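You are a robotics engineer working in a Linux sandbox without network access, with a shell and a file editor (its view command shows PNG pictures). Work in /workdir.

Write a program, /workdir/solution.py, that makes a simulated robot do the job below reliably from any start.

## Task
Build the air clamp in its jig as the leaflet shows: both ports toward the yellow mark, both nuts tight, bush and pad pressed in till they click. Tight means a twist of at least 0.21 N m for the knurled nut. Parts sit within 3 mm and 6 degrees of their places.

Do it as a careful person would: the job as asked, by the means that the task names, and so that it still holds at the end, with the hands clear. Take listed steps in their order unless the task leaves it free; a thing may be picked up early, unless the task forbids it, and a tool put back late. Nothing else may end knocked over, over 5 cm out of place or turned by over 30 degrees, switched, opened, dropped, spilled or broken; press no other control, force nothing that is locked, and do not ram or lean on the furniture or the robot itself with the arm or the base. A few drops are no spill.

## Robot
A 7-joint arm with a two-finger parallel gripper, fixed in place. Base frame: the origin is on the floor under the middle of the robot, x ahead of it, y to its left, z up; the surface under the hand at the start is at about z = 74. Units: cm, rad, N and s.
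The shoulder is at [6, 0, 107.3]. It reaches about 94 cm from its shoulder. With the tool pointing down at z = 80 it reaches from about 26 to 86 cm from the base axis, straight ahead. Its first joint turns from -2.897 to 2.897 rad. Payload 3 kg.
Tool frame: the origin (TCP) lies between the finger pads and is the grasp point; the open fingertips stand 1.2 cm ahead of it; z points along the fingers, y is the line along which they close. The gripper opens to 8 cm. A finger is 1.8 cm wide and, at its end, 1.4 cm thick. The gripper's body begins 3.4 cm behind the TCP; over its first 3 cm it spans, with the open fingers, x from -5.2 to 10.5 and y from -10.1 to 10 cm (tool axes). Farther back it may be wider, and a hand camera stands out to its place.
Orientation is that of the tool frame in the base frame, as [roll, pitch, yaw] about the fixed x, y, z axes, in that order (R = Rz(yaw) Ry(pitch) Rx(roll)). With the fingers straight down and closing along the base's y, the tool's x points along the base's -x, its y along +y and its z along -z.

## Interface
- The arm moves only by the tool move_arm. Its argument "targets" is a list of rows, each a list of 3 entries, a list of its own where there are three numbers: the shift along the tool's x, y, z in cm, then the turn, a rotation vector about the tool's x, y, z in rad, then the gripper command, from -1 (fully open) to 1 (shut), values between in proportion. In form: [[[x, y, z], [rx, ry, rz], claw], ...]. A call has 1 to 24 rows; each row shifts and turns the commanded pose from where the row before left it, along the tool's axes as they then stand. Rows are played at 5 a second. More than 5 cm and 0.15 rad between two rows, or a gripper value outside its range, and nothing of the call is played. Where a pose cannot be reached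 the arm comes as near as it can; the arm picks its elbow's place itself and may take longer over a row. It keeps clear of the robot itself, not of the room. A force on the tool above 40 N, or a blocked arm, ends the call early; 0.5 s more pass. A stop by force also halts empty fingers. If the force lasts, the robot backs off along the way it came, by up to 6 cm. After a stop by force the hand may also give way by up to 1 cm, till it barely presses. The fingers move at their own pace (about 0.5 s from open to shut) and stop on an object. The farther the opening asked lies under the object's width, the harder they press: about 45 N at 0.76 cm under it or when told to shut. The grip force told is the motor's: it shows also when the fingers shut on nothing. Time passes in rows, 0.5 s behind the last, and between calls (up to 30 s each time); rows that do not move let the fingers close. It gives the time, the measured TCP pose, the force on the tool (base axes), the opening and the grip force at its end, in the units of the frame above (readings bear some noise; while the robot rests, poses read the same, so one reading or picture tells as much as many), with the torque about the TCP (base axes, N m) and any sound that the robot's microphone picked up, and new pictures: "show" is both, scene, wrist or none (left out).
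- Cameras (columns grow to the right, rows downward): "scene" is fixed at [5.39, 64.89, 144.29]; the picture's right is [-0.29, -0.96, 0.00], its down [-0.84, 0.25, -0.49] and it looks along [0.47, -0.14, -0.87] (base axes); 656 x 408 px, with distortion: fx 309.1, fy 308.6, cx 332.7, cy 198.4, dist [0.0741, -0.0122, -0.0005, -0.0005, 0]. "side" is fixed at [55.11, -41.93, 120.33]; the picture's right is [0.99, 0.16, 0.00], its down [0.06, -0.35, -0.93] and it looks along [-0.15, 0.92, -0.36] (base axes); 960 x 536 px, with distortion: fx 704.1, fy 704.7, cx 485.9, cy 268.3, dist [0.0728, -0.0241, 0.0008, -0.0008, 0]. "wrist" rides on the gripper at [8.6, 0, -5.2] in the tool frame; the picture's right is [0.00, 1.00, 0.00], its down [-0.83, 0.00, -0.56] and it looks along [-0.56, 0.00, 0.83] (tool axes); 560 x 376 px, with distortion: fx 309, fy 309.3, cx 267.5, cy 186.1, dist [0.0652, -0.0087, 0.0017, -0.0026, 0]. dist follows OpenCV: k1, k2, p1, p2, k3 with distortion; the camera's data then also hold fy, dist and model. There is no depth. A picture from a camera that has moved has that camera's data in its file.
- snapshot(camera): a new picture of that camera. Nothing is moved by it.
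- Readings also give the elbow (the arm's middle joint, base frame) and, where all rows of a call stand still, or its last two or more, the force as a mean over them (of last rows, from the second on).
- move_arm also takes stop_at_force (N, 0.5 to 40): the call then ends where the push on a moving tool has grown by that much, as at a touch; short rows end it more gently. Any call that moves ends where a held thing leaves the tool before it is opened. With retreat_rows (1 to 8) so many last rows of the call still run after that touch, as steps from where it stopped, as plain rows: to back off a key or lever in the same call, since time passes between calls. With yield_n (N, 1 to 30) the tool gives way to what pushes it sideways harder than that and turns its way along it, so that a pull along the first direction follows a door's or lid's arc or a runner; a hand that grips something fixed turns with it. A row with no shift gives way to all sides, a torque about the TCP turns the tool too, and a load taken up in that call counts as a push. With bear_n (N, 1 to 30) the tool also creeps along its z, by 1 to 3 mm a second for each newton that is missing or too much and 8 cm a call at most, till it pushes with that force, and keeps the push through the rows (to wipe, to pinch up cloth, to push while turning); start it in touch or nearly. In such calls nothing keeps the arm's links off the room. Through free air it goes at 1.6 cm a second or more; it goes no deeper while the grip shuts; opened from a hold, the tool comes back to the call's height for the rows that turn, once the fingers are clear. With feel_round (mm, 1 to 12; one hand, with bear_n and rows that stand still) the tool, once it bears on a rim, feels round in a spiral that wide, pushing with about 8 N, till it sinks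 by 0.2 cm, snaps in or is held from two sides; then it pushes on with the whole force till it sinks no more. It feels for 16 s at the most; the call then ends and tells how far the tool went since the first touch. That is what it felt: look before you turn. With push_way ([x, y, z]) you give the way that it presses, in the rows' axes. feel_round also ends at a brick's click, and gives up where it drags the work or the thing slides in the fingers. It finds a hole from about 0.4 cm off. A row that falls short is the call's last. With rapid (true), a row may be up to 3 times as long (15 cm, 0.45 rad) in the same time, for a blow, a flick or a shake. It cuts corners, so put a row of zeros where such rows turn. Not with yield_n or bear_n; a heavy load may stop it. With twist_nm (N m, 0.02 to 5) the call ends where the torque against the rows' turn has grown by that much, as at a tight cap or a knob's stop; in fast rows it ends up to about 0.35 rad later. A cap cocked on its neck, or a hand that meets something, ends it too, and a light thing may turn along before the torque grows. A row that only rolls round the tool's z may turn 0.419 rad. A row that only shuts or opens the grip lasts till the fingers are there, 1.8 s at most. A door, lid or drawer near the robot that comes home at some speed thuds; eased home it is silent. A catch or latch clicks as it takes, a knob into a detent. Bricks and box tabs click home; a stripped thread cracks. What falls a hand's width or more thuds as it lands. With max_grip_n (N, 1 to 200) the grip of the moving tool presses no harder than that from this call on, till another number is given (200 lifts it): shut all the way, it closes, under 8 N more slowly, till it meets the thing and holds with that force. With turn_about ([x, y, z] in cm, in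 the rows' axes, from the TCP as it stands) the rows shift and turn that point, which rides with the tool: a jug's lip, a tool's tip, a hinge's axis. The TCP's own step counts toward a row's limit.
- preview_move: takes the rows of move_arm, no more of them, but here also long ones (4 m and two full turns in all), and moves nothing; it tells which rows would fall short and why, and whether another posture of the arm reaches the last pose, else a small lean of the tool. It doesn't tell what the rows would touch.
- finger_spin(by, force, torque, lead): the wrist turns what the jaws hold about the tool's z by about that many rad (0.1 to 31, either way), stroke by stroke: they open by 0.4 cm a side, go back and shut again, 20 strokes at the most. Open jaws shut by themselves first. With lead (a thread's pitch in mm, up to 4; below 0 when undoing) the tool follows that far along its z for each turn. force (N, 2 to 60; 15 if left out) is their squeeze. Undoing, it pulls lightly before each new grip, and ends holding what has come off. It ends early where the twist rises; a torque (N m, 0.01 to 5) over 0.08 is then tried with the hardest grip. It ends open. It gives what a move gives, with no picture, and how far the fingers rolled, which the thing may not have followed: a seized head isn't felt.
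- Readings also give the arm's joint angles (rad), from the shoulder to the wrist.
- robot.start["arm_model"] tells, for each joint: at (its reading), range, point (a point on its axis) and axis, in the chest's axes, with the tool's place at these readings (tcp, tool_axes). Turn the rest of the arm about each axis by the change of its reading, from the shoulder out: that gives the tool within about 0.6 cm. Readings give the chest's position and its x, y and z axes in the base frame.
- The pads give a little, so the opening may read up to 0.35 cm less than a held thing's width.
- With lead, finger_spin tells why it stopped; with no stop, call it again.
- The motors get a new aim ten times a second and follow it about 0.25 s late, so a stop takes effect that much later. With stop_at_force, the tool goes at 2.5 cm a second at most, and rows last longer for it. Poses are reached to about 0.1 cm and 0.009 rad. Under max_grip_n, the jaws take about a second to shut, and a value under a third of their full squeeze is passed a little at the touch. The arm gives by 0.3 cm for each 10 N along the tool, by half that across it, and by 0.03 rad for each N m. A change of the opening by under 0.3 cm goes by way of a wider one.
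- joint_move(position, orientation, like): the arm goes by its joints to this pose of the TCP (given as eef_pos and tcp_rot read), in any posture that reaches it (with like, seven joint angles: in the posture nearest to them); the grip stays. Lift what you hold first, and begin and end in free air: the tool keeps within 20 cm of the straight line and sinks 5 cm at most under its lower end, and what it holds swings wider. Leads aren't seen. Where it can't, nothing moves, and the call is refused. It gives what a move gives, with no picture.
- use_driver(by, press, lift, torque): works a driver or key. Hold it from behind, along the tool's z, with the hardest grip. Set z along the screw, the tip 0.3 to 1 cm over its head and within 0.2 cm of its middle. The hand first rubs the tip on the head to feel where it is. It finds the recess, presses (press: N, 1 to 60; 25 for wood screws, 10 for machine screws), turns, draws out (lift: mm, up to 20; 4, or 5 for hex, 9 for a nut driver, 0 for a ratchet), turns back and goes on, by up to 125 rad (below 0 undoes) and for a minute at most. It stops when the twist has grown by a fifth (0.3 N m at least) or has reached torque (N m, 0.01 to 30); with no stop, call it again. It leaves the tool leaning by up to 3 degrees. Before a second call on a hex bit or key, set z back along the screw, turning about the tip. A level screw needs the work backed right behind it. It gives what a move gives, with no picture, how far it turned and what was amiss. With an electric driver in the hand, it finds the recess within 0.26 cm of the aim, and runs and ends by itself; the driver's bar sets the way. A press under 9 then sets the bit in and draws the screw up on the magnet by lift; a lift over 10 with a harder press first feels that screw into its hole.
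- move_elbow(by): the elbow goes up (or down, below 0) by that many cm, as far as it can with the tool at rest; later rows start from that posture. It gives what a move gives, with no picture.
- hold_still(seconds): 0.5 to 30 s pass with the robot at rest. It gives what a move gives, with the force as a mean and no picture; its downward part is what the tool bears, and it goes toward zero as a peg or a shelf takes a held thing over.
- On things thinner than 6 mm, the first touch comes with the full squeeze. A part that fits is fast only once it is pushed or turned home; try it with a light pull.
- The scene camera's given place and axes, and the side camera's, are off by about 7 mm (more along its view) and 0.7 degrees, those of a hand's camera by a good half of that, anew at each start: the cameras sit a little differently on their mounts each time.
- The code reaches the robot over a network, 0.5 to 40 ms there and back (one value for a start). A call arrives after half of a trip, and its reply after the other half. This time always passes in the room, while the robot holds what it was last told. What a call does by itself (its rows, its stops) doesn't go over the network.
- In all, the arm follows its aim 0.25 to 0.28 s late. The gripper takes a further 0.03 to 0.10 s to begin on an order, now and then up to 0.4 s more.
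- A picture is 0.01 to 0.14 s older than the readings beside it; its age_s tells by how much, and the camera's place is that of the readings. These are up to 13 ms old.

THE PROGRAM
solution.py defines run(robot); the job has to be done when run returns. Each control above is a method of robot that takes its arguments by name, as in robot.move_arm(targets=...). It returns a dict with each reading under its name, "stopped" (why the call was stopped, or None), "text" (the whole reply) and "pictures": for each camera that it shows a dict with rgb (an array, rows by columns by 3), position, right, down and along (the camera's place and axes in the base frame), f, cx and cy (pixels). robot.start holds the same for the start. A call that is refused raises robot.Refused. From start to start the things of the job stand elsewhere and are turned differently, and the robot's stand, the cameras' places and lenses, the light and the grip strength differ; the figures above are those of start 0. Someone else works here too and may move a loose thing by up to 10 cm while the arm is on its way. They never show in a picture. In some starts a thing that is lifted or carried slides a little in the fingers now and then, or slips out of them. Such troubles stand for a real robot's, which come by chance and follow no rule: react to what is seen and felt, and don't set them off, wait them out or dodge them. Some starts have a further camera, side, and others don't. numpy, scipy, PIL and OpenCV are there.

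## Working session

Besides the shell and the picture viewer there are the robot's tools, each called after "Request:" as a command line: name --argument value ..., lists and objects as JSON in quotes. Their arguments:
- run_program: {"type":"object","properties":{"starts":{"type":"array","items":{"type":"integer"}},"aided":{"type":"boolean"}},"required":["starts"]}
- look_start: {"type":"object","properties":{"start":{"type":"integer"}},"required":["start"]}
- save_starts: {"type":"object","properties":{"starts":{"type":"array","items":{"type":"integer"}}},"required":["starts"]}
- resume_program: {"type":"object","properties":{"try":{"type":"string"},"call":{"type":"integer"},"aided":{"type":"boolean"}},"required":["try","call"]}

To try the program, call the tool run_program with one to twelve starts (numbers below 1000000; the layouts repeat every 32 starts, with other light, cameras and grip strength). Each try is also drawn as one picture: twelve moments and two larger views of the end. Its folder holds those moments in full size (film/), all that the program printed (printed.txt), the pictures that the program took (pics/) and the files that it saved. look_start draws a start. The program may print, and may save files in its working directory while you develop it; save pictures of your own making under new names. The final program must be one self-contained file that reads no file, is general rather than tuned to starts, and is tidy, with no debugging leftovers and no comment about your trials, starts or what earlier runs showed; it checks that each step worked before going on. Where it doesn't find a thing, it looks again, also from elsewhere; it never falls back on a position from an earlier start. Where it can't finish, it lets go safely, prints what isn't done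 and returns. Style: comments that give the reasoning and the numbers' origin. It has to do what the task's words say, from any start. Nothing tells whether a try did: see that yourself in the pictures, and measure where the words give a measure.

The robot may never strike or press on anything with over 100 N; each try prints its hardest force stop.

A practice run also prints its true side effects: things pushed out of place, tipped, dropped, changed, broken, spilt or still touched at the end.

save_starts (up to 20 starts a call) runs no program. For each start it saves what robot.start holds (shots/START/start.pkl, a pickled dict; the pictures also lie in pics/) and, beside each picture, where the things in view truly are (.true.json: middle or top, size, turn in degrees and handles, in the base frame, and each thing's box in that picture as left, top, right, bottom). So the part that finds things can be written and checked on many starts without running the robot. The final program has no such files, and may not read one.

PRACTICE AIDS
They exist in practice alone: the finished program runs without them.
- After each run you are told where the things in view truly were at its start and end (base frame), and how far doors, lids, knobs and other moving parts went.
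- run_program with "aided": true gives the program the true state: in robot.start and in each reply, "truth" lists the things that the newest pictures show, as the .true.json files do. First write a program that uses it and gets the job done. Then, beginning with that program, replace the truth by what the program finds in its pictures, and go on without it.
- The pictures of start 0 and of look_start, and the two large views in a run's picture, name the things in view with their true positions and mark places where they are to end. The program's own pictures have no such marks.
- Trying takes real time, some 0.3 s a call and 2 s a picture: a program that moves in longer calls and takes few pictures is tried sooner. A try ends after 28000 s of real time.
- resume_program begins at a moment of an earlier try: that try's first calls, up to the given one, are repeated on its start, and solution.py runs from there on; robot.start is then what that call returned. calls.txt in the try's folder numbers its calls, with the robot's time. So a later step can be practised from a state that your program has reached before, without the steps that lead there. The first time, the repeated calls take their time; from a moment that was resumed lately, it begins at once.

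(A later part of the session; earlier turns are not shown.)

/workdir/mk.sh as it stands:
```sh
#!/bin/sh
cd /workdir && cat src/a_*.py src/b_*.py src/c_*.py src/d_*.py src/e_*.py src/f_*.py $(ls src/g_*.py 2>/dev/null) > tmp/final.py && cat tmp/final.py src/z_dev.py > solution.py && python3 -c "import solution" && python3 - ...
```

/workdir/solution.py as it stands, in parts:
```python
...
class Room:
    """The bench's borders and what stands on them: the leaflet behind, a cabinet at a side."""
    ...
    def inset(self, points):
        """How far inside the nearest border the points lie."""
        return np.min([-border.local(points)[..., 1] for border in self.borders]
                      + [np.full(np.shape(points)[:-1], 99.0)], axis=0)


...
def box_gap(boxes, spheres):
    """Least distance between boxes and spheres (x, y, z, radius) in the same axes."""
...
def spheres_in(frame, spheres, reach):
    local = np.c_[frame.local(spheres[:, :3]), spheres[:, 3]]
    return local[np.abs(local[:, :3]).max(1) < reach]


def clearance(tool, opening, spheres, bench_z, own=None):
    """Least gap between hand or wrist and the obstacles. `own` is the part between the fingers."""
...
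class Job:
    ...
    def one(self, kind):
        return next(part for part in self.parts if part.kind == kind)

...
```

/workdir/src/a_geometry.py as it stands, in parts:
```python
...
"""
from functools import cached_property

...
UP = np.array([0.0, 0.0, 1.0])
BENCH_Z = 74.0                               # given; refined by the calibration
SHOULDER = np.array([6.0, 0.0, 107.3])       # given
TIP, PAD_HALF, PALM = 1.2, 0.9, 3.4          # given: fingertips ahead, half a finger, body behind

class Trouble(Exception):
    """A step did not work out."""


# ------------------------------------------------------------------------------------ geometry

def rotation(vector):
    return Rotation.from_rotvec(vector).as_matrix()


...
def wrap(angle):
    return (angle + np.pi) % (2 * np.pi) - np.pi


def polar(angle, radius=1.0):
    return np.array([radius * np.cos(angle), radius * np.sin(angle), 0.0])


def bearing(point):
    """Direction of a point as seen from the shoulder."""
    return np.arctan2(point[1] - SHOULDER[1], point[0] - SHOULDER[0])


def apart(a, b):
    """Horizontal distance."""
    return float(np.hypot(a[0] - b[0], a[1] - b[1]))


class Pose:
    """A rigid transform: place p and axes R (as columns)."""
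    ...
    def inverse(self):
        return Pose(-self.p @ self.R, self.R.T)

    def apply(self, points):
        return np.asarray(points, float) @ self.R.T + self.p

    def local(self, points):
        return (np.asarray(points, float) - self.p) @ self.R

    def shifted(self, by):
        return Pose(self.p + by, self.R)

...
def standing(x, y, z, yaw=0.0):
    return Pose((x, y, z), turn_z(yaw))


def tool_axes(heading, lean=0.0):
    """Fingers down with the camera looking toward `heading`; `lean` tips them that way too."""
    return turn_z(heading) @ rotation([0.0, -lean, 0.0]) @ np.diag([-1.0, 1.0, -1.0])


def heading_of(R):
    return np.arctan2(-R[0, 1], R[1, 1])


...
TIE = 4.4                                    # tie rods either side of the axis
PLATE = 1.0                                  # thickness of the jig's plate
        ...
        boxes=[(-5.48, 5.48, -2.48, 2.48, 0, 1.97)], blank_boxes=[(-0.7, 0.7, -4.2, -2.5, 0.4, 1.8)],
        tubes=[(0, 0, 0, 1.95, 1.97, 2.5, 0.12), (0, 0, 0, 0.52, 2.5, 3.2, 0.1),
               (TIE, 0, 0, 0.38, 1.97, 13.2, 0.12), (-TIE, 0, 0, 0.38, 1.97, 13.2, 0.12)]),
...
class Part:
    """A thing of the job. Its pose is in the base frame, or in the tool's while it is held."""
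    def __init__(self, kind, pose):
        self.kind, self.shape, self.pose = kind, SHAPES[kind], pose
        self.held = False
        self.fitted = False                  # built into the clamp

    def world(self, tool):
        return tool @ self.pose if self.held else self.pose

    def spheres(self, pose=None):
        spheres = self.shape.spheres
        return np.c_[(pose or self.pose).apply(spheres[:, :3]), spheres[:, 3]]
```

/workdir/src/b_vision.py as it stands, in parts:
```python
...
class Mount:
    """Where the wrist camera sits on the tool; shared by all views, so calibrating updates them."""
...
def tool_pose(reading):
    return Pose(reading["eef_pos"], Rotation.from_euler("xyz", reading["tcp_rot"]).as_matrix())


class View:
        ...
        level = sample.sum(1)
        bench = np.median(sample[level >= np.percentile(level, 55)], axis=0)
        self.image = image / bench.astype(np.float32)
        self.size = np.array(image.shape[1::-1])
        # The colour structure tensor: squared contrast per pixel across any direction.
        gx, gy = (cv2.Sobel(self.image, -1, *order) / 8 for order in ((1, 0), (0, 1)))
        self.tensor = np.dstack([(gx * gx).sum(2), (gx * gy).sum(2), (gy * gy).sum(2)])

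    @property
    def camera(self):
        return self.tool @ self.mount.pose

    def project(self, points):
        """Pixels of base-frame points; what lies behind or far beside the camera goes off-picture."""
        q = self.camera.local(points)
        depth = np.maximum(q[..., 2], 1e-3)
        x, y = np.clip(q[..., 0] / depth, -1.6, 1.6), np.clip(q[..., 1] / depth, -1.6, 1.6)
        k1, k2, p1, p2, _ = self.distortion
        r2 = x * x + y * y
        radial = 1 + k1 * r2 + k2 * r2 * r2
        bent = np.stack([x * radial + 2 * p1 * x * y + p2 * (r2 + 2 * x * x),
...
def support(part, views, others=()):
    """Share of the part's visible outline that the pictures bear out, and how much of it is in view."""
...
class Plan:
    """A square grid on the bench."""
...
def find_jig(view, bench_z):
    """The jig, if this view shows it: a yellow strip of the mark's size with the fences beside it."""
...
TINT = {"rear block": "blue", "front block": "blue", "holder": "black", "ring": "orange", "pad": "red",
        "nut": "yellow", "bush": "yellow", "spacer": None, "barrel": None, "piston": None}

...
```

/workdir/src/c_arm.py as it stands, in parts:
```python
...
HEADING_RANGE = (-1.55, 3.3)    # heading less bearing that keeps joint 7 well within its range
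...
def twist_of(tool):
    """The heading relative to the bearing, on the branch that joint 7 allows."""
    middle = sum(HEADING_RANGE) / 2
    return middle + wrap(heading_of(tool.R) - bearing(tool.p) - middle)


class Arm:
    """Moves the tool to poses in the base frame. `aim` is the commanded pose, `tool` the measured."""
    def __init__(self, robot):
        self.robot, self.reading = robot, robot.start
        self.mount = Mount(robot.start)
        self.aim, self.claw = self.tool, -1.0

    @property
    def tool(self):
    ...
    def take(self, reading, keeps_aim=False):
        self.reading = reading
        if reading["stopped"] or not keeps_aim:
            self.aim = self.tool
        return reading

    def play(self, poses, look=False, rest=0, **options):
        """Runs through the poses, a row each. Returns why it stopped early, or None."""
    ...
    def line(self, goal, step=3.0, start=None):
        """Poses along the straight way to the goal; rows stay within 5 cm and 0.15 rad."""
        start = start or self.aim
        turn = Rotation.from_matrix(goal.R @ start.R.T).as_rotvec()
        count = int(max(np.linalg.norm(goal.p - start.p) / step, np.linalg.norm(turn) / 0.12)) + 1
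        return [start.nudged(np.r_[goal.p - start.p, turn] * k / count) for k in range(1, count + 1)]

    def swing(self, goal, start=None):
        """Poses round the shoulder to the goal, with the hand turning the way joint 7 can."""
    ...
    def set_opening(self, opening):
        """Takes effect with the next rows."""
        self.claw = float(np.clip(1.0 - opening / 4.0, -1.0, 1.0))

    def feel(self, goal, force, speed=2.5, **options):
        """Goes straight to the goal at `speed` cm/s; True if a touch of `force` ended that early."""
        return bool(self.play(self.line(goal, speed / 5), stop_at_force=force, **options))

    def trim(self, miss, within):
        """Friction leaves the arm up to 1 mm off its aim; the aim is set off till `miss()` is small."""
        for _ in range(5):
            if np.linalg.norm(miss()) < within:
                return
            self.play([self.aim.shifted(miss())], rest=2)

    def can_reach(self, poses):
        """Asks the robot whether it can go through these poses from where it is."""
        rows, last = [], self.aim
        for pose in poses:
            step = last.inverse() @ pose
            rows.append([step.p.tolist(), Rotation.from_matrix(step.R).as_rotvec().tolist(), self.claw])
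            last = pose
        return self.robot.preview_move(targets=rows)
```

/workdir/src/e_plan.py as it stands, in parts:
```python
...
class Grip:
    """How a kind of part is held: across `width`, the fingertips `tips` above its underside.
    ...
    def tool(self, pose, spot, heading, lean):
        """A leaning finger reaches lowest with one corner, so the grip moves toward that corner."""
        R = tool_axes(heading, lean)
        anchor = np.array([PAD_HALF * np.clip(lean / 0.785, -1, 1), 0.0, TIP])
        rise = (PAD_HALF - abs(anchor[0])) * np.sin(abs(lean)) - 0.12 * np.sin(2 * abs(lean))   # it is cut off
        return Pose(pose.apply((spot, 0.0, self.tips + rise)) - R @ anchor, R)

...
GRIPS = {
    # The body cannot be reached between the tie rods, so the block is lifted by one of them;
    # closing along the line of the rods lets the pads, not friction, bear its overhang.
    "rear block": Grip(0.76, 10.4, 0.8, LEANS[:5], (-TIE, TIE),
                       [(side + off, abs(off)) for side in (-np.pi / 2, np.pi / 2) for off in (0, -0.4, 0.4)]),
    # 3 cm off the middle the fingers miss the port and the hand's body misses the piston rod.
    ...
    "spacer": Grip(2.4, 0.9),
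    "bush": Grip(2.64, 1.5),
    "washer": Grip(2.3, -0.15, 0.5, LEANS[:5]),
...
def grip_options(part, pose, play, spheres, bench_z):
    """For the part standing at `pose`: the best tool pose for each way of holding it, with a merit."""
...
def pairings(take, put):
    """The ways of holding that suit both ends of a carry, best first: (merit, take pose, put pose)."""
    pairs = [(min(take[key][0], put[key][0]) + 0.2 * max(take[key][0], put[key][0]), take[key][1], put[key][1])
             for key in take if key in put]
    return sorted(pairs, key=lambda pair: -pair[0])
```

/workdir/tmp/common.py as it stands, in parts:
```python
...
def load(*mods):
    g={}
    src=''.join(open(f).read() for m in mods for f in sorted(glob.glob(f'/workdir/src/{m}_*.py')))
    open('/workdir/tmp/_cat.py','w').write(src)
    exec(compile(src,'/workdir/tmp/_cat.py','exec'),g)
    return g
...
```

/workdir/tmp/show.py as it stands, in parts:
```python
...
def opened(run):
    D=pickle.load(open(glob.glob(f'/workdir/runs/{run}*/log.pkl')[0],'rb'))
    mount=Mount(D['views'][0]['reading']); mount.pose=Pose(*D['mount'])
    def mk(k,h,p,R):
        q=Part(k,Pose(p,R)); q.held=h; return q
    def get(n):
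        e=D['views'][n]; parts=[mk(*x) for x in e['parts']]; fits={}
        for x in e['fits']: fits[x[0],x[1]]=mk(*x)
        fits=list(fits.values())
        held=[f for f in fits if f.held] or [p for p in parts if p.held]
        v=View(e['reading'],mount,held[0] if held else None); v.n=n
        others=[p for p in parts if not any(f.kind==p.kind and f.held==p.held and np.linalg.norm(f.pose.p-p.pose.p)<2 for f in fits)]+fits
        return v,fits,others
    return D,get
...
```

View /workdir/tmp/o.png

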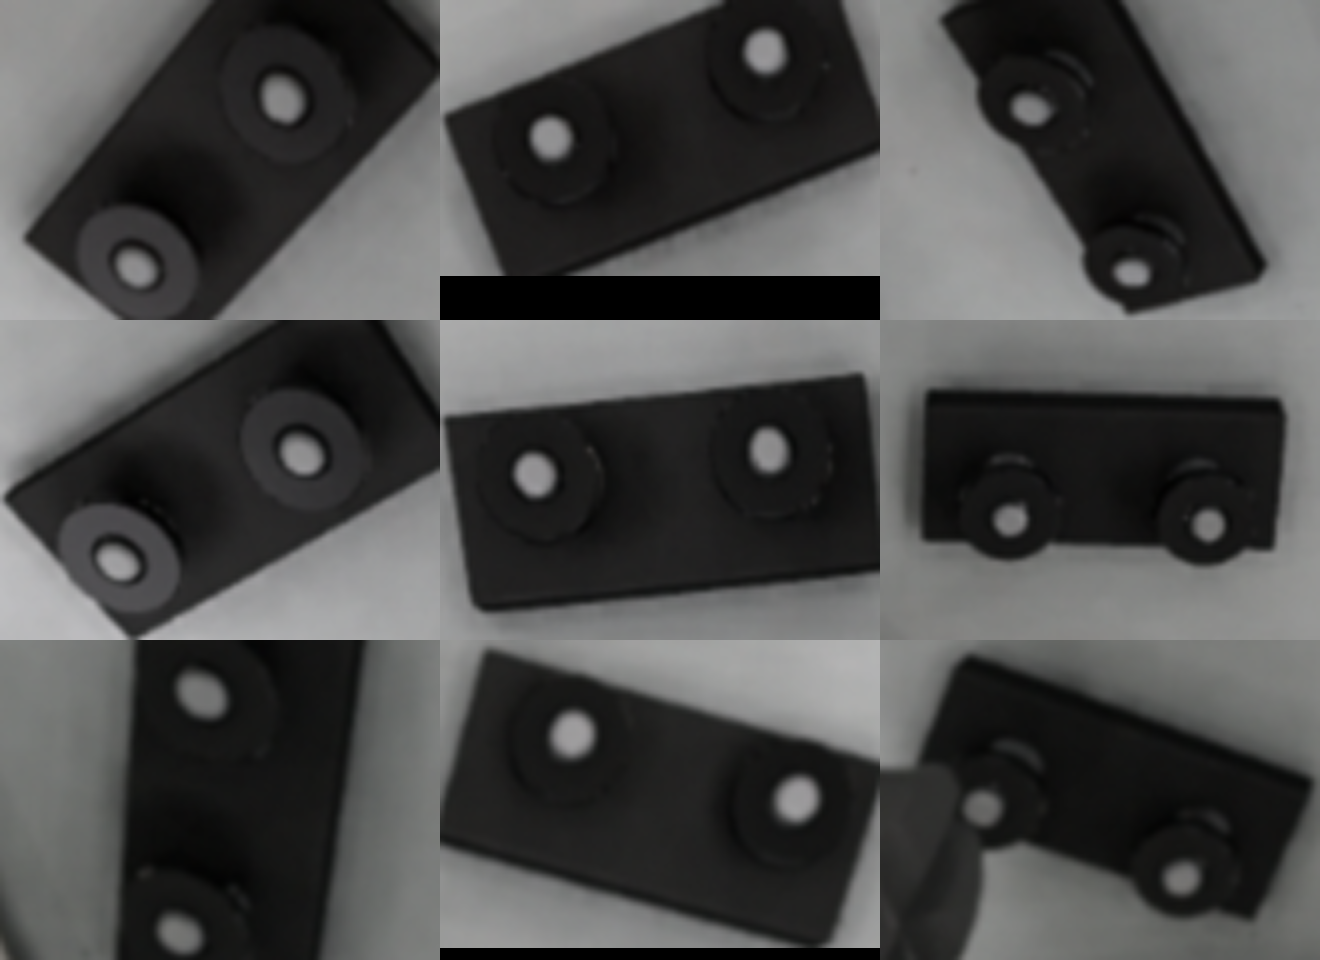

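```bash
cd /workdir && python3 - <<'E'
import re
def sub(f,a,b):
    s=open(f).read(); assert s.count(a)==1,(f,a,s.count(a)); open(f,'w').write(s.replace(a,b))
sub('src/a_geometry.py','''class Trouble(Exception):
    """A step did not work out."""
''','''class Trouble(Exception):
    """The job cannot go on."""


class Mishap(Trouble):
    """A step went wrong in a way that a fresh look and another try may mend."""
''')
sub('src/a_geometry.py','tubes=[(0, 0, 0, 1.95, 1.97, 2.5, 0.12), (0, 0, 0, 0.52, 2.5, 3.2, 0.1),','tubes=[(0, 0, 0, 1.95, 1.97, 2.55, 0.12), (0, 0, 0, 0.52, 2.55, 3.2, 0.1),')
sub('src/a_geometry.py','''        self.fitted = False                  # built into the clamp
''','''        self.fitted = False                  # built into the clamp
        self.peg = None                      # for a washer on the holder: its place along it
''')
sub('src/a_geometry.py','''    def spheres(self, pose=None):''','''    @property
    def top(self):
        return self.pose.p[2] + self.shape.high[2]

    def spheres(self, pose=None):''')
sub('src/e_plan.py',''' - 0.12 * np.sin(2 * abs(lean))   # it is cut off''','')
sub('src/e_plan.py','"bush": Grip(2.64, 1.5)','"bush": Grip(2.64, 1.65)')
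sub('src/b_vision.py','''"nut": "yellow", "bush": "yellow", "spacer": None,''','''"washer": "black", "nut": "yellow", "bush": "yellow", "spacer": None,''')
sub('src/c_arm.py','''        """Goes straight to the goal at `speed` cm/s; True if a touch of `force` ended that early."""
        return bool(self.play(self.line(goal, speed / 5), stop_at_force=force, **options))
''','''        """Goes straight to the goal at `speed` cm/s; True if a touch of `force` ended that early.

        The last 5 mm go at 0.8 cm/s at most, so that a touch there is a soft one.
        """
        way = goal.p - self.aim.p
        poses = self.line(goal, min(speed, 0.8) / 5)
        if np.linalg.norm(way) > 0.7:
            near = goal.shifted(-0.5 * way / np.linalg.norm(way))
            poses = self.line(near, speed / 5) + self.line(goal, min(speed, 0.8) / 5, near)
        return bool(self.play(poses, stop_at_force=force, **options))
''')
sub('src/c_arm.py','''        self.aim, self.claw = self.tool, -1.0
''','''        self.aim, self.claw = self.tool, -1.0
        self.clicks = 0
''')
sub('src/c_arm.py','''        self.reading = reading
        if reading''','''        self.reading = reading
        self.clicks += "click" in reading["text"]
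        if reading''')
s=open('src/c_arm.py').read(); s=s[:s.index('\n    def can_reach')]; open('src/c_arm.py','w').write(s)
E
cat > src/f_job.py <<'E'


# ------------------------------------------------------------------------------------ handling

KINDS = ["rear block", "front block", "barrel", "piston", "ring", "ring", "spacer", "bush", "nut", "nut",
         "pad", "holder"]
CLEAR_Z = 30.0                  # over the bench: the fingers then pass over leaflet and cabinet
PEGS, PEG_SEAT = (-2.2, 2.2), 1.8            # where the washers lie on their holder


class Worker:
    """Knows where the parts are; fetches, carries and puts them down."""

    def __init__(self, robot):
        self.robot, self.arm = robot, Arm(robot)
        self.bench_z, self.room, self.jig, self.held = BENCH_Z, None, None, None
        self.parts, self.wanted = [], list(KINDS)

    def loose(self, kind):
        return [part for part in self.parts if part.kind == kind and not part.fitted]

    def missing(self):
        kinds = list(self.wanted)
        for part in self.parts:
            if part.kind in kinds:
                kinds.remove(part.kind)
        return kinds

    # ---- looking

    def look(self):
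        return self.arm.view(self.held)

    def look_from(self, tool):
        if self.arm.play(self.arm.swing(tool), look=True):
            raise Trouble("stopped while looking round: " + self.arm.reading["stopped"])
        return self.look()

    def over(self, direction, radius, height=33.0):
        """Tipped back by 0.3 rad, the camera looks nearly straight down."""
        place = SHOULDER * (1, 1, 0) + polar(direction, radius) + UP * (self.bench_z + height)
        return Pose(place, tool_axes(direction, -0.3))

    def aimed_at(self, point, twist, lean, distance):
        R = tool_axes(bearing(point) + twist, lean)
        camera = Pose(R=R) @ self.arm.mount.pose
        return Pose(point - distance * camera.R[:, 2] - camera.p, R)

    def overview(self, shift=0.0):
        """Seven overlapping views of the bench round the jig; `shift` gives other standpoints."""
        middle = bearing(self.jig.pose.p) + 0.15 * shift
        return [self.look_from(self.over(middle + turn, radius - 5 * abs(shift))) for turn, radius in
                ((-0.5, 46), (0, 44), (0.5, 46), (0.45, 66), (0.15, 66), (-0.15, 66), (-0.45, 66))]

    def rise(self, height):
        aim = self.arm.aim
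        self.arm.play(self.arm.line(aim.shifted(UP * max(self.bench_z + height - aim.p[2], 0.0)), 2.5))

    def survey(self):
        """Finds the jig, calibrates the camera on it, then finds the parts and the bench's borders."""
        self.rise(36.0)
        start = bearing(self.arm.tool.p)
        for radius, turn in [(r, t) for r in (52, 64, 42) for t in (0.0, 0.5, -0.5, 1.0, -1.0, 1.5, -1.5)]:
            self.jig = find_jig(self.look_from(self.over(start + turn, radius, 36.0)), self.bench_z)
            if self.jig:
                break
        else:
            raise Trouble("the jig was not found")
        self.jig.fitted, self.parts = True, [self.jig]
        views = self.overview()
        # Seen with the hand turned all ways, the jig shows up the error of the camera's mount.
        close = [self.look_from(self.aimed_at(self.jig.pose.p + UP, *how)) for how in
                 ((-1.3, 0.0, 29), (0, -0.35, 26), (1.5, -0.1, 28), (3.0, -0.5, 26), (2.6, 0.05, 30))]
        fit([self.jig], close, freedom=(1, 1, 0.1, 0, 0, 0.2), search=16, radii=(4, 3, 3, 2, 1.5),
            mount_freedom=(0.4,) * 3 + (0.012,) * 3)
        views += close
        for _ in range(3):
            self.find_missing(views)
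            fit(self.parts, views, self.parts, freedom=(1, 1, 0.05, 0, 0, 0.2), search=0, radii=(2, 2, 1.5, 1.5),
                mount_freedom=(0.2,) * 3 + (0.006,) * 3)
            self.parts = [part for part in self.parts if part.fitted or support(part, views, self.parts)[0] > 0.62]
            if not self.missing():
                break
        self.bench_z = float(np.median([part.pose.p[2] for part in self.parts]))
        for part in self.parts:
            part.pose.p[2] = self.bench_z
        self.room = Room(views, self.jig)
        if self.missing():
            self.search()
        for peg in PEGS:
            self.parts.append(Part("washer", Pose()))
            self.parts[-1].peg = peg
            self.wanted.append("washer")
        self.follow_holder()

    def find_missing(self, views):
        self.parts += find_parts(self.missing(), views, Plan(self.jig.pose.p, 50.0, 0.15), self.bench_z, self.parts)

    def follow_holder(self):
        """Black on black, the washers hardly show; they are where their holder's pegs are."""
        for part in self.loose("washer"):
            if part.peg:
                part.pose = self.loose("holder")[0].pose @ standing(part.peg, 0, PEG_SEAT)

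    def gone(self, part, views):
        """Whether a loose part's place is in plain view, and the part is not there."""
        if part.fitted or part.held or part.peg:
            return False
        score, seen = support(part, views, self.parts)
        return seen > 0.7 and score < 0.3

    def search(self, near=None):
        """Looks for what has been moved or dropped: round `near` first, then all over the bench."""
        self.rise(CLEAR_Z)
        for shift in (None, 0.0, 1.0, -1.0)[near is None:]:
            if shift is None:
                radius = np.clip(apart(near, SHOULDER) - 6.0, 38.0, 66.0)
                views = [self.look_from(self.over(bearing(near) + side / radius, radius - back, CLEAR_Z))
                         for side, back in ((-11.0, 0.0), (0.0, 6.0), (11.0, 0.0))]
            else:
                views = self.overview(shift)
            self.parts = [part for part in self.parts if not self.gone(part, views)]
            self.find_missing(views)
            if not self.missing():
                return self.follow_holder()
        raise Trouble("not found: " + ", ".join(self.missing()))

    # ---- moving

    def obstacles(self, without=None):
        return np.vstack([self.room.spheres] + [part.spheres() for part in self.parts
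                                                if part is not without and not part.held])

    def travel(self, goal, opening=None):
        """Up, round and down to the goal, no higher than hand and load need to pass everything."""
        arm, spheres = self.arm, self.obstacles()

        def free(tool):
            gap = clearance(tool, 8.0, spheres, self.bench_z)
            if self.held:
                shape = self.held.shape
                body = np.c_[shape.low, shape.high].reshape(1, 6)
                gap = min(gap, box_gap(body, spheres_in(tool @ self.held.pose, spheres, 20.0)))
            return gap > 1.8

        z = max(arm.aim.p[2], goal.p[2])
        while True:
            start, end = (Pose([*pose.p[:2], z], pose.R) for pose in (arm.aim, goal))
            across = arm.swing(end, start)
            if z >= self.bench_z + CLEAR_Z or all(map(free, across)):
                break
            z += 2.0
        stopped = arm.play(arm.line(start, 2.5), rest=1)
        if opening:                                  # only now: lower down the fingers may lack the room
            arm.set_opening(opening)
        stopped = stopped or arm.play(across + [end] + arm.line(goal, 2.5, end), look=True)
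        if stopped:
            raise Mishap("stopped on the way: " + stopped)

    # ---- taking

    def options(self, part, pose, play=None):
        return grip_options(part, pose, play or GRIPS[part.kind].play, self.obstacles(part), self.bench_z)

    def fetch(self, kind, put):
        """Takes a loose part in one of the ways that `put` offers; returns the tool pose for putting it.

        Where no way of holding it suits both places, it is first set down somewhere roomier.
        """
        takes = [(part, self.options(part, part.pose)) for part in self.loose(kind)]
        choices = [(*pair, part) for part, take in takes for pair in pairings(take, put)[:1]]
        if choices:
            _, take, tool, part = max(choices, key=lambda choice: choice[0])
            self.pick(part, take)
            return tool
        part, take = max(takes, key=lambda entry: len(entry[1]))
        for pose in self.free_places(part):
            there = self.options(part, pose)
            first, second = pairings(take, there), pairings(there, put)
            if first and second and second[0][0] > 0.3:
                self.pick(part, first[0][1])
                self.set_down(pose, first[0][2])
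                return self.fetch(kind, put)
        raise Trouble("there is no room for the hand at the " + kind)

    def free_places(self, part):
        """Poses on the bench in easy reach and well inside its borders, the roomiest first."""
        spheres, middle = self.obstacles(part), bearing(self.jig.pose.p)
        places = [SHOULDER * (1, 1, 0) + polar(middle + turn, radius) + UP * self.bench_z
                  for turn in np.arange(-0.6, 0.61, 0.08) for radius in range(42, 70, 4)]
        room = [min(np.hypot(*(spheres[:, :2] - place[:2]).T).min(), self.room.inset(place) - 2.0, 12.0)
                - 0.03 * apart(place, part.world(self.arm.tool).p) for place in places]
        for k in np.argsort(room)[::-1][:12]:
            for turn in (0.0,) if GRIPS[part.kind].turns is None else (0.0, np.pi, np.pi / 2, -np.pi / 2):
                yield standing(*places[k], bearing(places[k]) + turn)

    def locate(self, part, views, search):
        """Refits a part that is about to be taken, and makes sure that it is there."""
        shown = self.loose("holder")[0] if part.peg else part
        fit([shown], views, self.parts, search=search)
        if support(shown, views[-1:], self.parts)[0] < 0.35:
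            self.parts.remove(shown)
            raise Mishap("the " + shown.kind + " is not where it was")
        self.follow_holder()

    def pick(self, part, tool):
        arm, grip = self.arm, GRIPS[part.kind]
        offset = part.pose.inverse() @ tool
        self.travel(tool.shifted(UP * 7.0), grip.width + 2 * grip.play)
        views = [self.look()]
        self.locate(part, views, 10)
        goal = part.pose @ offset
        if arm.feel(goal, 6.0, look=True):
            if arm.tool.p[2] > goal.p[2] + 0.3:
                raise Mishap("the hand touched something on its way to the " + part.kind)
            offset = offset.shifted(UP * (arm.tool.p[2] - goal.p[2] + 0.05))
        views.append(self.look())
        self.locate(part, views, 0)
        arm.trim(lambda: (part.pose @ offset).p - arm.tool.p, 0.1)
        arm.claw = 1.0
        arm.play([], rest=3)
        if not -0.45 < arm.opening - grip.width < 0.2:
            arm.set_opening(grip.width + 2 * grip.play)
            arm.play([], rest=3)
            raise Mishap("the fingers missed the " + part.kind)
        part.pose, part.held, part.peg, self.held = arm.tool.inverse() @ part.pose, True, None, part
        arm.play(arm.line(arm.aim.shifted(UP * 3.0), 1.0), look=True)
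        self.measure_held(self.look())

    def holding(self):
        return self.arm.opening > GRIPS[self.held.kind].width - 0.6

    def measure_held(self, view):
        """One picture tells little of depth, so the part's height in the grip is kept unless it has slid."""
        part, before = self.held, self.held.pose
        if not self.holding():
            raise Mishap("the " + part.kind + " slipped out")
        fit([part], [view], self.parts, (0.2, 0.2, 0.3, 0.05, 0.05, 0.02), search=14)
        if abs(before.local(part.pose.p)[2]) < 0.25:
            part.pose = before
            fit([part], [view], self.parts, (0.1, 0.1, 0, 0.01, 0.01, 0.01), search=8)
        view.carried = [Part(part.kind, part.world(view.tool))]

    # ---- putting

    def tool_for(self, pose, planned):
        """The tool pose near the planned one that brings the held part to this pose."""
        part = self.held
        if GRIPS[part.kind].turns is None:           # a round part may be turned any way
            axis = (planned @ part.pose).R[:, 2]
            pose = Pose(pose.p, rotation(np.cross(axis, UP)) @ (planned @ part.pose).R)
        return pose @ part.pose.inverse()

    def height(self):
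        return self.held.world(self.arm.tool).p[2]

    def lower(self, z, force=6.0, speed=1.2):
        """Lowers the held part by feel until its underside is at z; True if it touched before."""
        return self.arm.feel(self.arm.aim.shifted(UP * (z - self.height())), force, speed, rest=2)

    def let_go(self, pose, play=0.3):
        """Opens the fingers, rises, and tells how well a picture bears out that the part is at `pose`."""
        arm, part = self.arm, self.held
        arm.set_opening(GRIPS[part.kind].width + 2 * play)
        arm.play([], rest=2)
        part.pose, part.held, self.held = pose, False, None
        arm.feel(arm.aim.shifted(UP * 5.0), 10.0, look=True)
        view = self.look()
        fit([part], [view], self.parts, (0.1, 0.1, 0.05, 0, 0, 0.02), search=0, radii=(3, 2, 1.5))
        return support(part, [view], self.parts)

    def set_down(self, pose, planned):
        """Stands the held part on the bench."""
        self.travel(self.tool_for(pose.shifted(UP * 2.0), planned))
        self.measure_held(self.look())
        self.lower(self.bench_z - 0.4, 4.0)
        part, stands = self.held, self.held.world(self.arm.tool)
        self.let_go(standing(*stands.p[:2], self.bench_z, stands.yaw), 0.5)
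        part.pose.p[2] = self.bench_z

    def recover(self):
        """After a mishap: empties the hand and finds out anew where things are."""
        arm, part = self.arm, self.held
        near = arm.tool.p
        arm.play([], rest=3)
        if part and self.holding():
            self.rise(arm.tool.p[2] - self.bench_z + 2.0)
            pose = next(self.free_places(part))
            held = part.world(arm.tool)
            turn = standing(0, 0, 0, bearing(pose.p) - bearing(held.p))
            return self.set_down(standing(*pose.p, (turn @ held).yaw), turn @ arm.tool)
        if part:
            self.parts.remove(part)
            self.held = None
        self.search(near)
E
cat > src/g_build.py <<'E'


# ------------------------------------------------------------------------------------ assembly

PITCH = 1.25                    # mm, of the M8 tie rods
TORQUE = 0.3                    # N m; 0.21 is asked
STROKE = np.pi / 2


class Assembly(Worker):
    """The leaflet's steps. Heights of the seats follow from the parts' sizes."""

    def __init__(self, robot):
        super().__init__(robot)
        self.built = {}

    def on(self, part, z, x=0.0):
        """A seat that follows the part as that is measured anew; the ports go toward the mark."""
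        return lambda: standing(*part.pose.apply((x, 0, z)), self.jig.pose.yaw)

    def line_up(self, seat, put, entry, mates):
        """Holds the part 4 mm over `entry`, upright on the axis of `seat()`."""
        arm, views = self.arm, []
        for gap in (3.0, 0.4):
            goal = self.tool_for(Pose([*seat().p[:2], entry + gap], seat().R), put)
            if not views:
                self.travel(goal)
            elif arm.feel(goal, 6.0, look=True):
                raise Mishap("the " + self.held.kind + " touched something above its place")
            views.append(self.look())
            self.measure_held(views[-1])
            for mate in mates:
                fit([mate], views, self.parts, (0.1, 0.1, 0, 0, 0, 0.01), search=0, radii=(3, 2, 1.5))
        arm.trim(lambda: (seat().p - self.held.world(arm.tool).p) * (1, 1, 0), 0.04)

    def insert(self, kind, seat, entry, mates, end=None, slack=0.25, put=None):
        """Fetches a part and lowers it onto its seat, or to the height `end` if it is to slide the rest."""
        goal = seat().p[2] if end is None else end
        put = put or self.options(self.loose(kind)[0], Pose([*seat().p[:2], goal], seat().R), 0.25)
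        tool = self.fetch(kind, put)
        for _ in range(3):
            self.line_up(seat, tool, entry, mates)
            self.lower(goal - 0.4 * (end is None))
            if self.height() < goal + slack:
                return self.held
            self.arm.feel(self.arm.aim.shifted(UP * (entry + 1.0 - self.height())), 15.0)
        raise Mishap("the " + kind + " does not go in")

    def leave(self, seat, play=0.3):
        part = self.held
        self.let_go(seat, play)
        part.fitted, self.built[part.kind] = True, part

    def press(self):
        clicks = self.arm.clicks
        for force in (15.0, 25.0, 34.0):
            self.lower(self.height() - 1.5, force, 0.5)
            if self.arm.clicks > clicks:
                return
        print("no click")

    def rear_block(self):
        seat = self.on(self.jig, PLATE)
        self.insert("rear block", seat, self.jig.top, [])
        self.leave(seat())

    def first_ring(self):
        rear = self.built["rear block"]
        seat = self.on(rear, 2.6)
        self.insert("ring", seat, rear.pose.p[2] + 3.2, [rear])
        self.leave(seat(), 0.2)

    def barrel(self):
        rear = self.built["rear block"]
        seat = self.on(rear, 2.0)
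        self.insert("barrel", seat, self.built["ring"].top, [rear])
        self.leave(seat())

    def piston(self):
        barrel = self.built["barrel"]
        seat = self.on(barrel, 1.4)
        self.insert("piston", seat, barrel.top, [barrel])
        self.leave(seat())

    def onto_rod(self, kind, z):
        piston = self.built["piston"]
        seat = self.on(piston, z)
        self.insert(kind, seat, piston.top, [piston], piston.top - PALM - TIP - GRIPS[kind].tips + 0.6)
        self.leave(seat())

    def front_block(self):
        rear = self.built["rear block"]
        seat = self.on(rear, 9.4)
        self.insert("front block", seat, self.built["piston"].top, [rear])
        self.leave(seat())

    def bush(self):
        piston, front = self.built["piston"], self.built["front block"]
        seat = self.on(piston, front.top - 1.4 - piston.pose.p[2])
        self.insert("bush", seat, piston.top, [piston], slack=0.6)
        self.press()
        self.leave(seat())

    def washer(self, x):
        rear = self.built["rear block"]
        seat = self.on(rear, 12.0, x)
        self.insert("washer", seat, rear.top, [rear], seat().p[2] + 0.3)
        self.leave(seat())

    def nut(self, x):
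        arm, rear = self.arm, self.built["rear block"]
        seat = self.on(rear, 13.1, x)
        grip = GRIPS["nut"]
        tools = [grip.tool(seat(), 0.0, seat().yaw + side + STROKE / 2, 0.0) for side in (0.0, np.pi)]
        tool = min(tools, key=lambda tool: abs(twist_of(tool) - STROKE / 2 - sum(HEADING_RANGE) / 2))
        nut = self.insert("nut", seat, rear.top, [rear], put={0.0: (0.8, tool)})
        start = arm.aim
        arm.play([start @ standing(0, 0, 0, STROKE * k / 6) for k in range(1, 7)], bear_n=3.0, look=True)
        self.look()
        arm.set_opening(grip.width + 0.8)
        arm.play([], rest=2)
        start = arm.aim
        arm.play([start @ standing(0, 0, 0, -STROKE * k / 5) for k in range(1, 6)], look=True)
        self.look()
        for _ in range(4):
            arm.take(self.robot.finger_spin(by=15.0, lead=PITCH, torque=TORQUE))
            arm.set_opening(arm.opening)
            self.look()
            if arm.reading["stopped"] or "twist" in arm.reading["text"]:
                break
        self.leave(self.on(rear, 12.4, x)(), 0.5)

    def pad(self):
        piston = self.built["piston"]
        seat = self.on(piston, 11.4)
        self.insert("pad", seat, piston.top, [piston], slack=1.0)
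        self.press()
        self.leave(standing(*seat().p[:2], self.height()))

    def steps(self):
        return [("rear block", self.rear_block), ("first ring", self.first_ring), ("barrel", self.barrel),
                ("piston", self.piston), ("spacer", partial(self.onto_rod, "spacer", 1.6)),
                ("second ring", partial(self.onto_rod, "ring", 3.6)), ("front block", self.front_block),
                ("bush", self.bush), ("first washer", partial(self.washer, -TIE)),
                ("second washer", partial(self.washer, TIE)), ("first nut", partial(self.nut, -TIE)),
                ("second nut", partial(self.nut, TIE)), ("pad", self.pad)]

    def attempt(self, name, step):
        for left in range(4, -1, -1):
            try:
                return step()
            except Mishap as mishap:
                if not left:
                    raise
                print(f"{name}: {mishap}; trying again.")
                self.recover()


def run(robot):
    job = Assembly(robot)
    steps = job.steps()
    try:
        job.survey()
        while steps:
            job.attempt(*steps[0])
            steps.pop(0)
        job.rise(CLEAR_Z)
    except Trouble as trouble:
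        print(f"Stopped: {trouble}. Not done: {', '.join(name for name, _ in steps)}.")
E
sed -i 's/from functools import cached_property/from functools import cached_property, partial/' src/a_geometry.py
cat > src/z_dev.py <<'E'


# ---- development logging (not part of the final program)
import pickle as _pk, traceback as _tb, time as _time, os as _os, glob as _glob
np.set_printoptions(precision=2, suppress=True, linewidth=250)
_LOG = []; _VIEWS = []; _N = [0]; _JOB = []; _STATES = []
_KNOWN = ('t:', 'eef_pos', 'tcp_rot', 'ft_force', 'mean force', 'moment', 'opening', 'grasp_force', 'joint', 'elbow', 'chest')
def _log(*a):
    _LOG.append(' '.join(str(x) for x in a))
def _pp(pose):
    J = _JOB[0].jig
    q = (standing(*J.pose.p[:2], 0, J.pose.yaw).inverse() @ pose) if J else pose
    return '(%.2f %.2f %.2f | yaw %.1f tilt %.1f %.1f)' % (*q.p, np.degrees(q.yaw), *np.degrees(q.R[:2, 2]))
class _Robot:
    def __init__(self, robot):
        self._r = robot; self.start = robot.start; self.Refused = robot.Refused
    def __getattr__(self, name):
        f = getattr(self._r, name)
        def call(**k):
            r = f(**k); _N[0] += 1
            o = {a: b for a, b in k.items() if a not in ('targets',)}
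            if 'eef_pos' in r:
                t = tool_pose(r); extra = ' | '.join(l for l in r['text'].split('\n') if l and not l.startswith(_KNOWN) and 'picture' not in l[:12])
                _log('   #%d t%.0f %s %d %s -> %s F%s %s op %.2f %s' % (_N[0], r['t'], name, len(k.get('targets', ())), o or '', _pp(t)[1:].split('|')[0], np.array(r['ft_force']).round(0), 'h%.2f Mz%.2f' % (wrap(heading_of(t.R) - _JOB[0].jig.pose.yaw), r['moment'][2]) if name != 'move_arm' or 'bear_n' in k or 'twist_nm' in k else '', r['opening'], extra))
            else:
                _log('   #%d %s' % (_N[0], name), r['text'][:300])
            return r
        return call
def _dump(j):
    idx = {id(p): k for k, p in enumerate(j.parts)}
    return dict(parts=[(p.kind, p.pose.p.copy(), p.pose.R.copy(), {a: b for a, b in vars(p).items() if a not in ('kind', 'shape', 'pose')}) for p in j.parts],
                built={k: idx.get(id(p)) for k, p in j.built.items()}, wanted=list(j.wanted), bench_z=j.bench_z, claw=j.arm.claw,
                mount=(j.arm.mount.pose.p, j.arm.mount.pose.R), room=j.room and (j.room.z, [(b.p, b.R) for b in j.room.borders], j.room.spheres))
def _restore(j, s):
    j.parts = []
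    for k, p, R, extra in s['parts']:
        j.parts.append(Part(k, Pose(p, R))); vars(j.parts[-1]).update(extra)
    j.jig = j.parts[0]; j.built = {k: j.parts[i] for k, i in s['built'].items()}; j.wanted = s['wanted']; j.bench_z = s['bench_z']
    j.held = next((p for p in j.parts if p.held), None); j.arm.claw = s['claw']; j.arm.mount.pose = Pose(*s['mount'])
    j.room = Room.__new__(Room); j.room.z = s['room'][0]; j.room.borders = [Pose(*b) for b in s['room'][1]]; j.room.spheres = s['room'][2]
def _wrap(cls, name):
    f = getattr(cls, name)
    def w(self, *a, **k):
        _log('>', name, *[x.kind if isinstance(x, Part) else ('%.2f' % x if isinstance(x, float) else x) for x in a if isinstance(x, (Part, str, float))], '@%d' % _N[0] if name == 'attempt' else '')
        if name == 'attempt': _STATES.append((a[0], _N[0], _dump(self)))
        try:
            r = f(self, *a, **k)
        except Trouble as e:
            _log('!!', name, e); raise
        h = self.held
        if h or r is not None:
            _log('<', name, ('held ' + _pp(h.world(self.arm.tool))) if h else '', np.round(r, 2) if isinstance(r, float) or (isinstance(r, tuple) and isinstance(r[0], float)) else (r if isinstance(r, bool) else ''))
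        return r
    setattr(cls, name, w)
for _c in (Worker, Assembly):
    for _n in [n for n in vars(_c) if n in ('attempt', 'search', 'recover', 'pick', 'line_up', 'lower', 'let_go', 'set_down', 'press', 'tighten', 'confirm', 'overview', 'start_thread', 'right', 'make_room')]:
        _wrap(_c, _n)
_fit = fit
def fit(parts, views, others=(), *a, **k):
    before = [p.pose for p in parts]
    _fit(parts, views, others, *a, **k)
    if _JOB and _JOB[0].room is not None and len(parts) == 1 and any(parts[0] is p for p in _JOB[0].parts):
        p = parts[0]; sc = support(p, views[-1:], others)
        _log('      fit v%d/%d %s %s d%s sup %.2f/%.2f' % (views[-1].n, len(views), p.kind, _pp(p.world(views[-1].tool)), p.pose.p - before[0].p, *sc), ('hand %s' % p.pose.p) if p.held else '')
        _VIEWS[views[-1].n]['fits'].append((p.kind, p.held, p.pose.p, p.pose.R))
_fp = find_parts
def find_parts(kinds, *a, **k):
    r = _fp(kinds, *a, **k)
    _log('      find', kinds if len(kinds) < 5 else len(kinds), '->', [(p.kind, _pp(p.pose)) for p in r] if len(r) < 4 else len(r))
    return r
_look = Worker.look
def _lk(self):
    v = _look(self); v.n = len(_VIEWS)
    r = {k: x for k, x in self.arm.reading.items() if k != 'truth'}
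    _VIEWS.append(dict(reading=r, call=_N[0], fits=[], parts=[(p.kind, p.held, p.pose.p, p.pose.R) for p in self.parts]))
    return v
Worker.look = _lk
_init = Worker.__init__
def _in(self, robot):
    _JOB[:] = [self]; _init(self, robot)
Worker.__init__ = _in
_run = run
RESUME = None
#RESUME#
def run(robot):
    t0 = _time.process_time()
    try:
        if RESUME:
            name, state = RESUME
            robot.start.setdefault('pictures', {})
            _m = Mount.__init__; Mount.__init__ = lambda self, reading: None
            def survey(self):
                _restore(self, state)
            Worker.survey = survey
            _steps = Assembly.steps
            Assembly.steps = lambda self: (lambda s: s[[n for n, _ in s].index(name):])(_steps(self))
        _run(_Robot(robot))
    except Exception:
        _log(_tb.format_exc()); print(_tb.format_exc()[-400:])
    j = _JOB[0]
    _log('cpu %.0f calls %d views %d' % (_time.process_time() - t0, _N[0], len(_VIEWS)))
    open('log.txt', 'w').write('\n'.join(_LOG) + '\n')
    _pk.dump(dict(views=_VIEWS, states=_STATES, mount=(j.arm.mount.pose.p, j.arm.mount.pose.R), jig=(j.jig.pose.p, j.jig.pose.yaw) if j.jig else None), open('log.pkl', 'wb'))
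E
cat > tmp/resume.py <<'E'
"""resume.py RUN 'step name': makes solution.py start from the state saved before that step"""
import sys,pickle,glob,base64,zlib,subprocess
subprocess.run('/workdir/mk.sh',shell=True)
D=pickle.load(open(glob.glob(f'/workdir/runs/{sys.argv[1]}*/log.pkl')[0],'rb'))
name,call,state=[s for s in D['states'] if s[0]==sys.argv[2]][0]
blob=base64.b64encode(zlib.compress(pickle.dumps((name,state)))).decode()
s=open('/workdir/solution.py').read().replace('#RESUME#',f"import base64 as _b, zlib as _z\nRESUME = _pk.loads(_z.decompress(_b.b64decode('{blob}')))")
open('/workdir/solution.py','w').write(s); print('call',call)
E
sed -i "s/mount=Mount(D\['views'\]\[0\]\['reading'\])/mount=Mount.__new__(Mount)/" tmp/show.py
./mk.sh
```

```text
(no output)
```

Request:
run_program --starts '[35,32]'

```text
start 35: the program ran to its end; ended at 1108 s after 255 calls; force stops 0; side effects: none; picture: runs/012_start35/film.png
truly, at the start (base frame, cm): rear end block middle [35.8, 67.1, 80.6], turned 110.0 degrees; buffer ring middle [21.2, 49.7, 74.4], turned 77.0 degrees; cylinder barrel middle [50.9, 58.9, 78.0], turned -6.0 degrees; piston rod middle [22.8, 63.0, 80.3], turned 112.0 degrees; stroke spacer middle [55.0, 26.5, 75.0], turned -91.0 degrees; buffer ring middle [34.2, 40.2, 74.4], turned 66.0 degrees; front end block middle [59.7, 9.8, 75.3], turned 49.0 degrees; flat washer middle [62.9, 47.8, 76.0], turned -64.0 degrees; flat washer middle [64.8, 43.9, 76.0], turned -64.0 degrees; rod bush middle [21.3, 40.3, 75.1], turned 148.0 degrees; pressure pad middle [35.5, 47.9, 75.0], turned -172.0 degrees; knurled nut middle [42.1, 19.7, 74.9], turned -173.0 degrees; knurled nut middle [44.7, 29.7, 74.9], turned 61.0 degrees
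truly, at the end (base frame, cm): rear end block middle [49.3, 41.4, 81.6], turned -45.0 degrees; buffer ring middle [49.8, 42.0, 82.4], turned 16.0 degrees; cylinder barrel middle [49.9, 42.0, 81.0], turned -16.0 degrees; piston rod middle [49.9, 42.1, 84.7], turned 31.0 degrees; stroke spacer middle [49.9, 42.0, 81.0], turned -112.0 degrees; buffer ring middle [49.9, 42.1, 78.0], turned 73.0 degrees; front end block middle [49.3, 41.4, 85.8], turned -46.0 degrees; flat washer middle [52.9, 39.0, 87.6], turned -53.0 degrees; flat washer middle [46.7, 45.2, 87.0], turned -98.0 degrees; rod bush middle [49.8, 42.1, 87.0], turned 135.0 degrees; pressure pad middle [49.8, 42.1, 91.0], turned 169.0 degrees; knurled nut middle [46.8, 45.2, 88.2], turned -27.0 degrees; knurled nut middle [53.0, 38.9, 88.8], turned 24.0 degrees; washer holder middle [63.8, 45.8, 75.2], turned -64.0 degrees; leaflet middle [73.5, 62.3, 87.3], turned -49.0 degrees
truly, parts that move: top tool cabinet drawer slides from 0 (shut) to 375 (open) mm: 0 at the start, 0 to 0 on the way, 0 at the end
no click
no click

start 32: the program ran to its end; ended at 724 s after 272 calls; force stops 0; side effects: none; picture: runs/012_start32/film.png
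truly, at the start (base frame, cm): rear end block middle [32.3, 65.2, 80.6], turned 78.0 degrees; buffer ring middle [38.7, 57.0, 74.4], turned 3.0 degrees; cylinder barrel middle [41.4, 29.5, 78.0], turned -158.0 degrees; piston rod middle [21.5, 51.7, 80.3], turned 136.0 degrees; stroke spacer middle [60.7, 27.0, 75.0], turned -82.0 degrees; buffer ring middle [47.9, 55.6, 74.4], turned 137.0 degrees; front end block middle [65.3, 32.6, 75.3], turned 131.0 degrees; flat washer middle [56.0, 53.6, 76.0], turned -69.0 degrees; flat washer middle [57.6, 49.5, 76.0], turned -69.0 degrees; rod bush middle [31.0, 51.1, 75.1], turned 93.0 degrees; pressure pad middle [80.5, 37.9, 75.0], turned 173.0 degrees; knurled nut middle [61.2, 43.3, 74.9], turned 20.0 degrees; knurled nut middle [71.7, 38.6, 74.9], turned 58.0 degrees
truly, at the end (base frame, cm): rear end block middle [47.6, 54.2, 78.2], turned 20.0 degrees; buffer ring middle [48.5, 52.1, 77.1], turned -2.0 degrees; cylinder barrel middle [47.7, 53.8, 77.3], turned 180.0 degrees; piston rod middle [46.0, 58.7, 76.5], turned -153.0 degrees; stroke spacer middle [47.2, 55.3, 77.0], turned 24.0 degrees; buffer ring middle [46.7, 56.6, 76.8], turned -164.0 degrees; front end block middle [46.1, 58.3, 77.5], turned 19.0 degrees; flat washer middle [41.4, 58.3, 76.4], turned 31.0 degrees; flat washer middle [48.4, 64.2, 74.2], turned -162.0 degrees; rod bush middle [45.8, 59.2, 76.5], turned -144.0 degrees; pressure pad middle [48.5, 43.7, 76.0], turned 173.0 degrees; knurled nut middle [53.1, 38.9, 75.9], turned 86.0 degrees; knurled nut middle [41.1, 59.3, 76.3], turned 42.0 degrees; washer holder middle [57.7, 52.1, 75.2], turned -71.0 degrees; leaflet middle [71.8, 64.5, 87.3], turned -44.0 degrees
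no click
second nut: the hand touched something on its way to the nut; trying again.
no click
```

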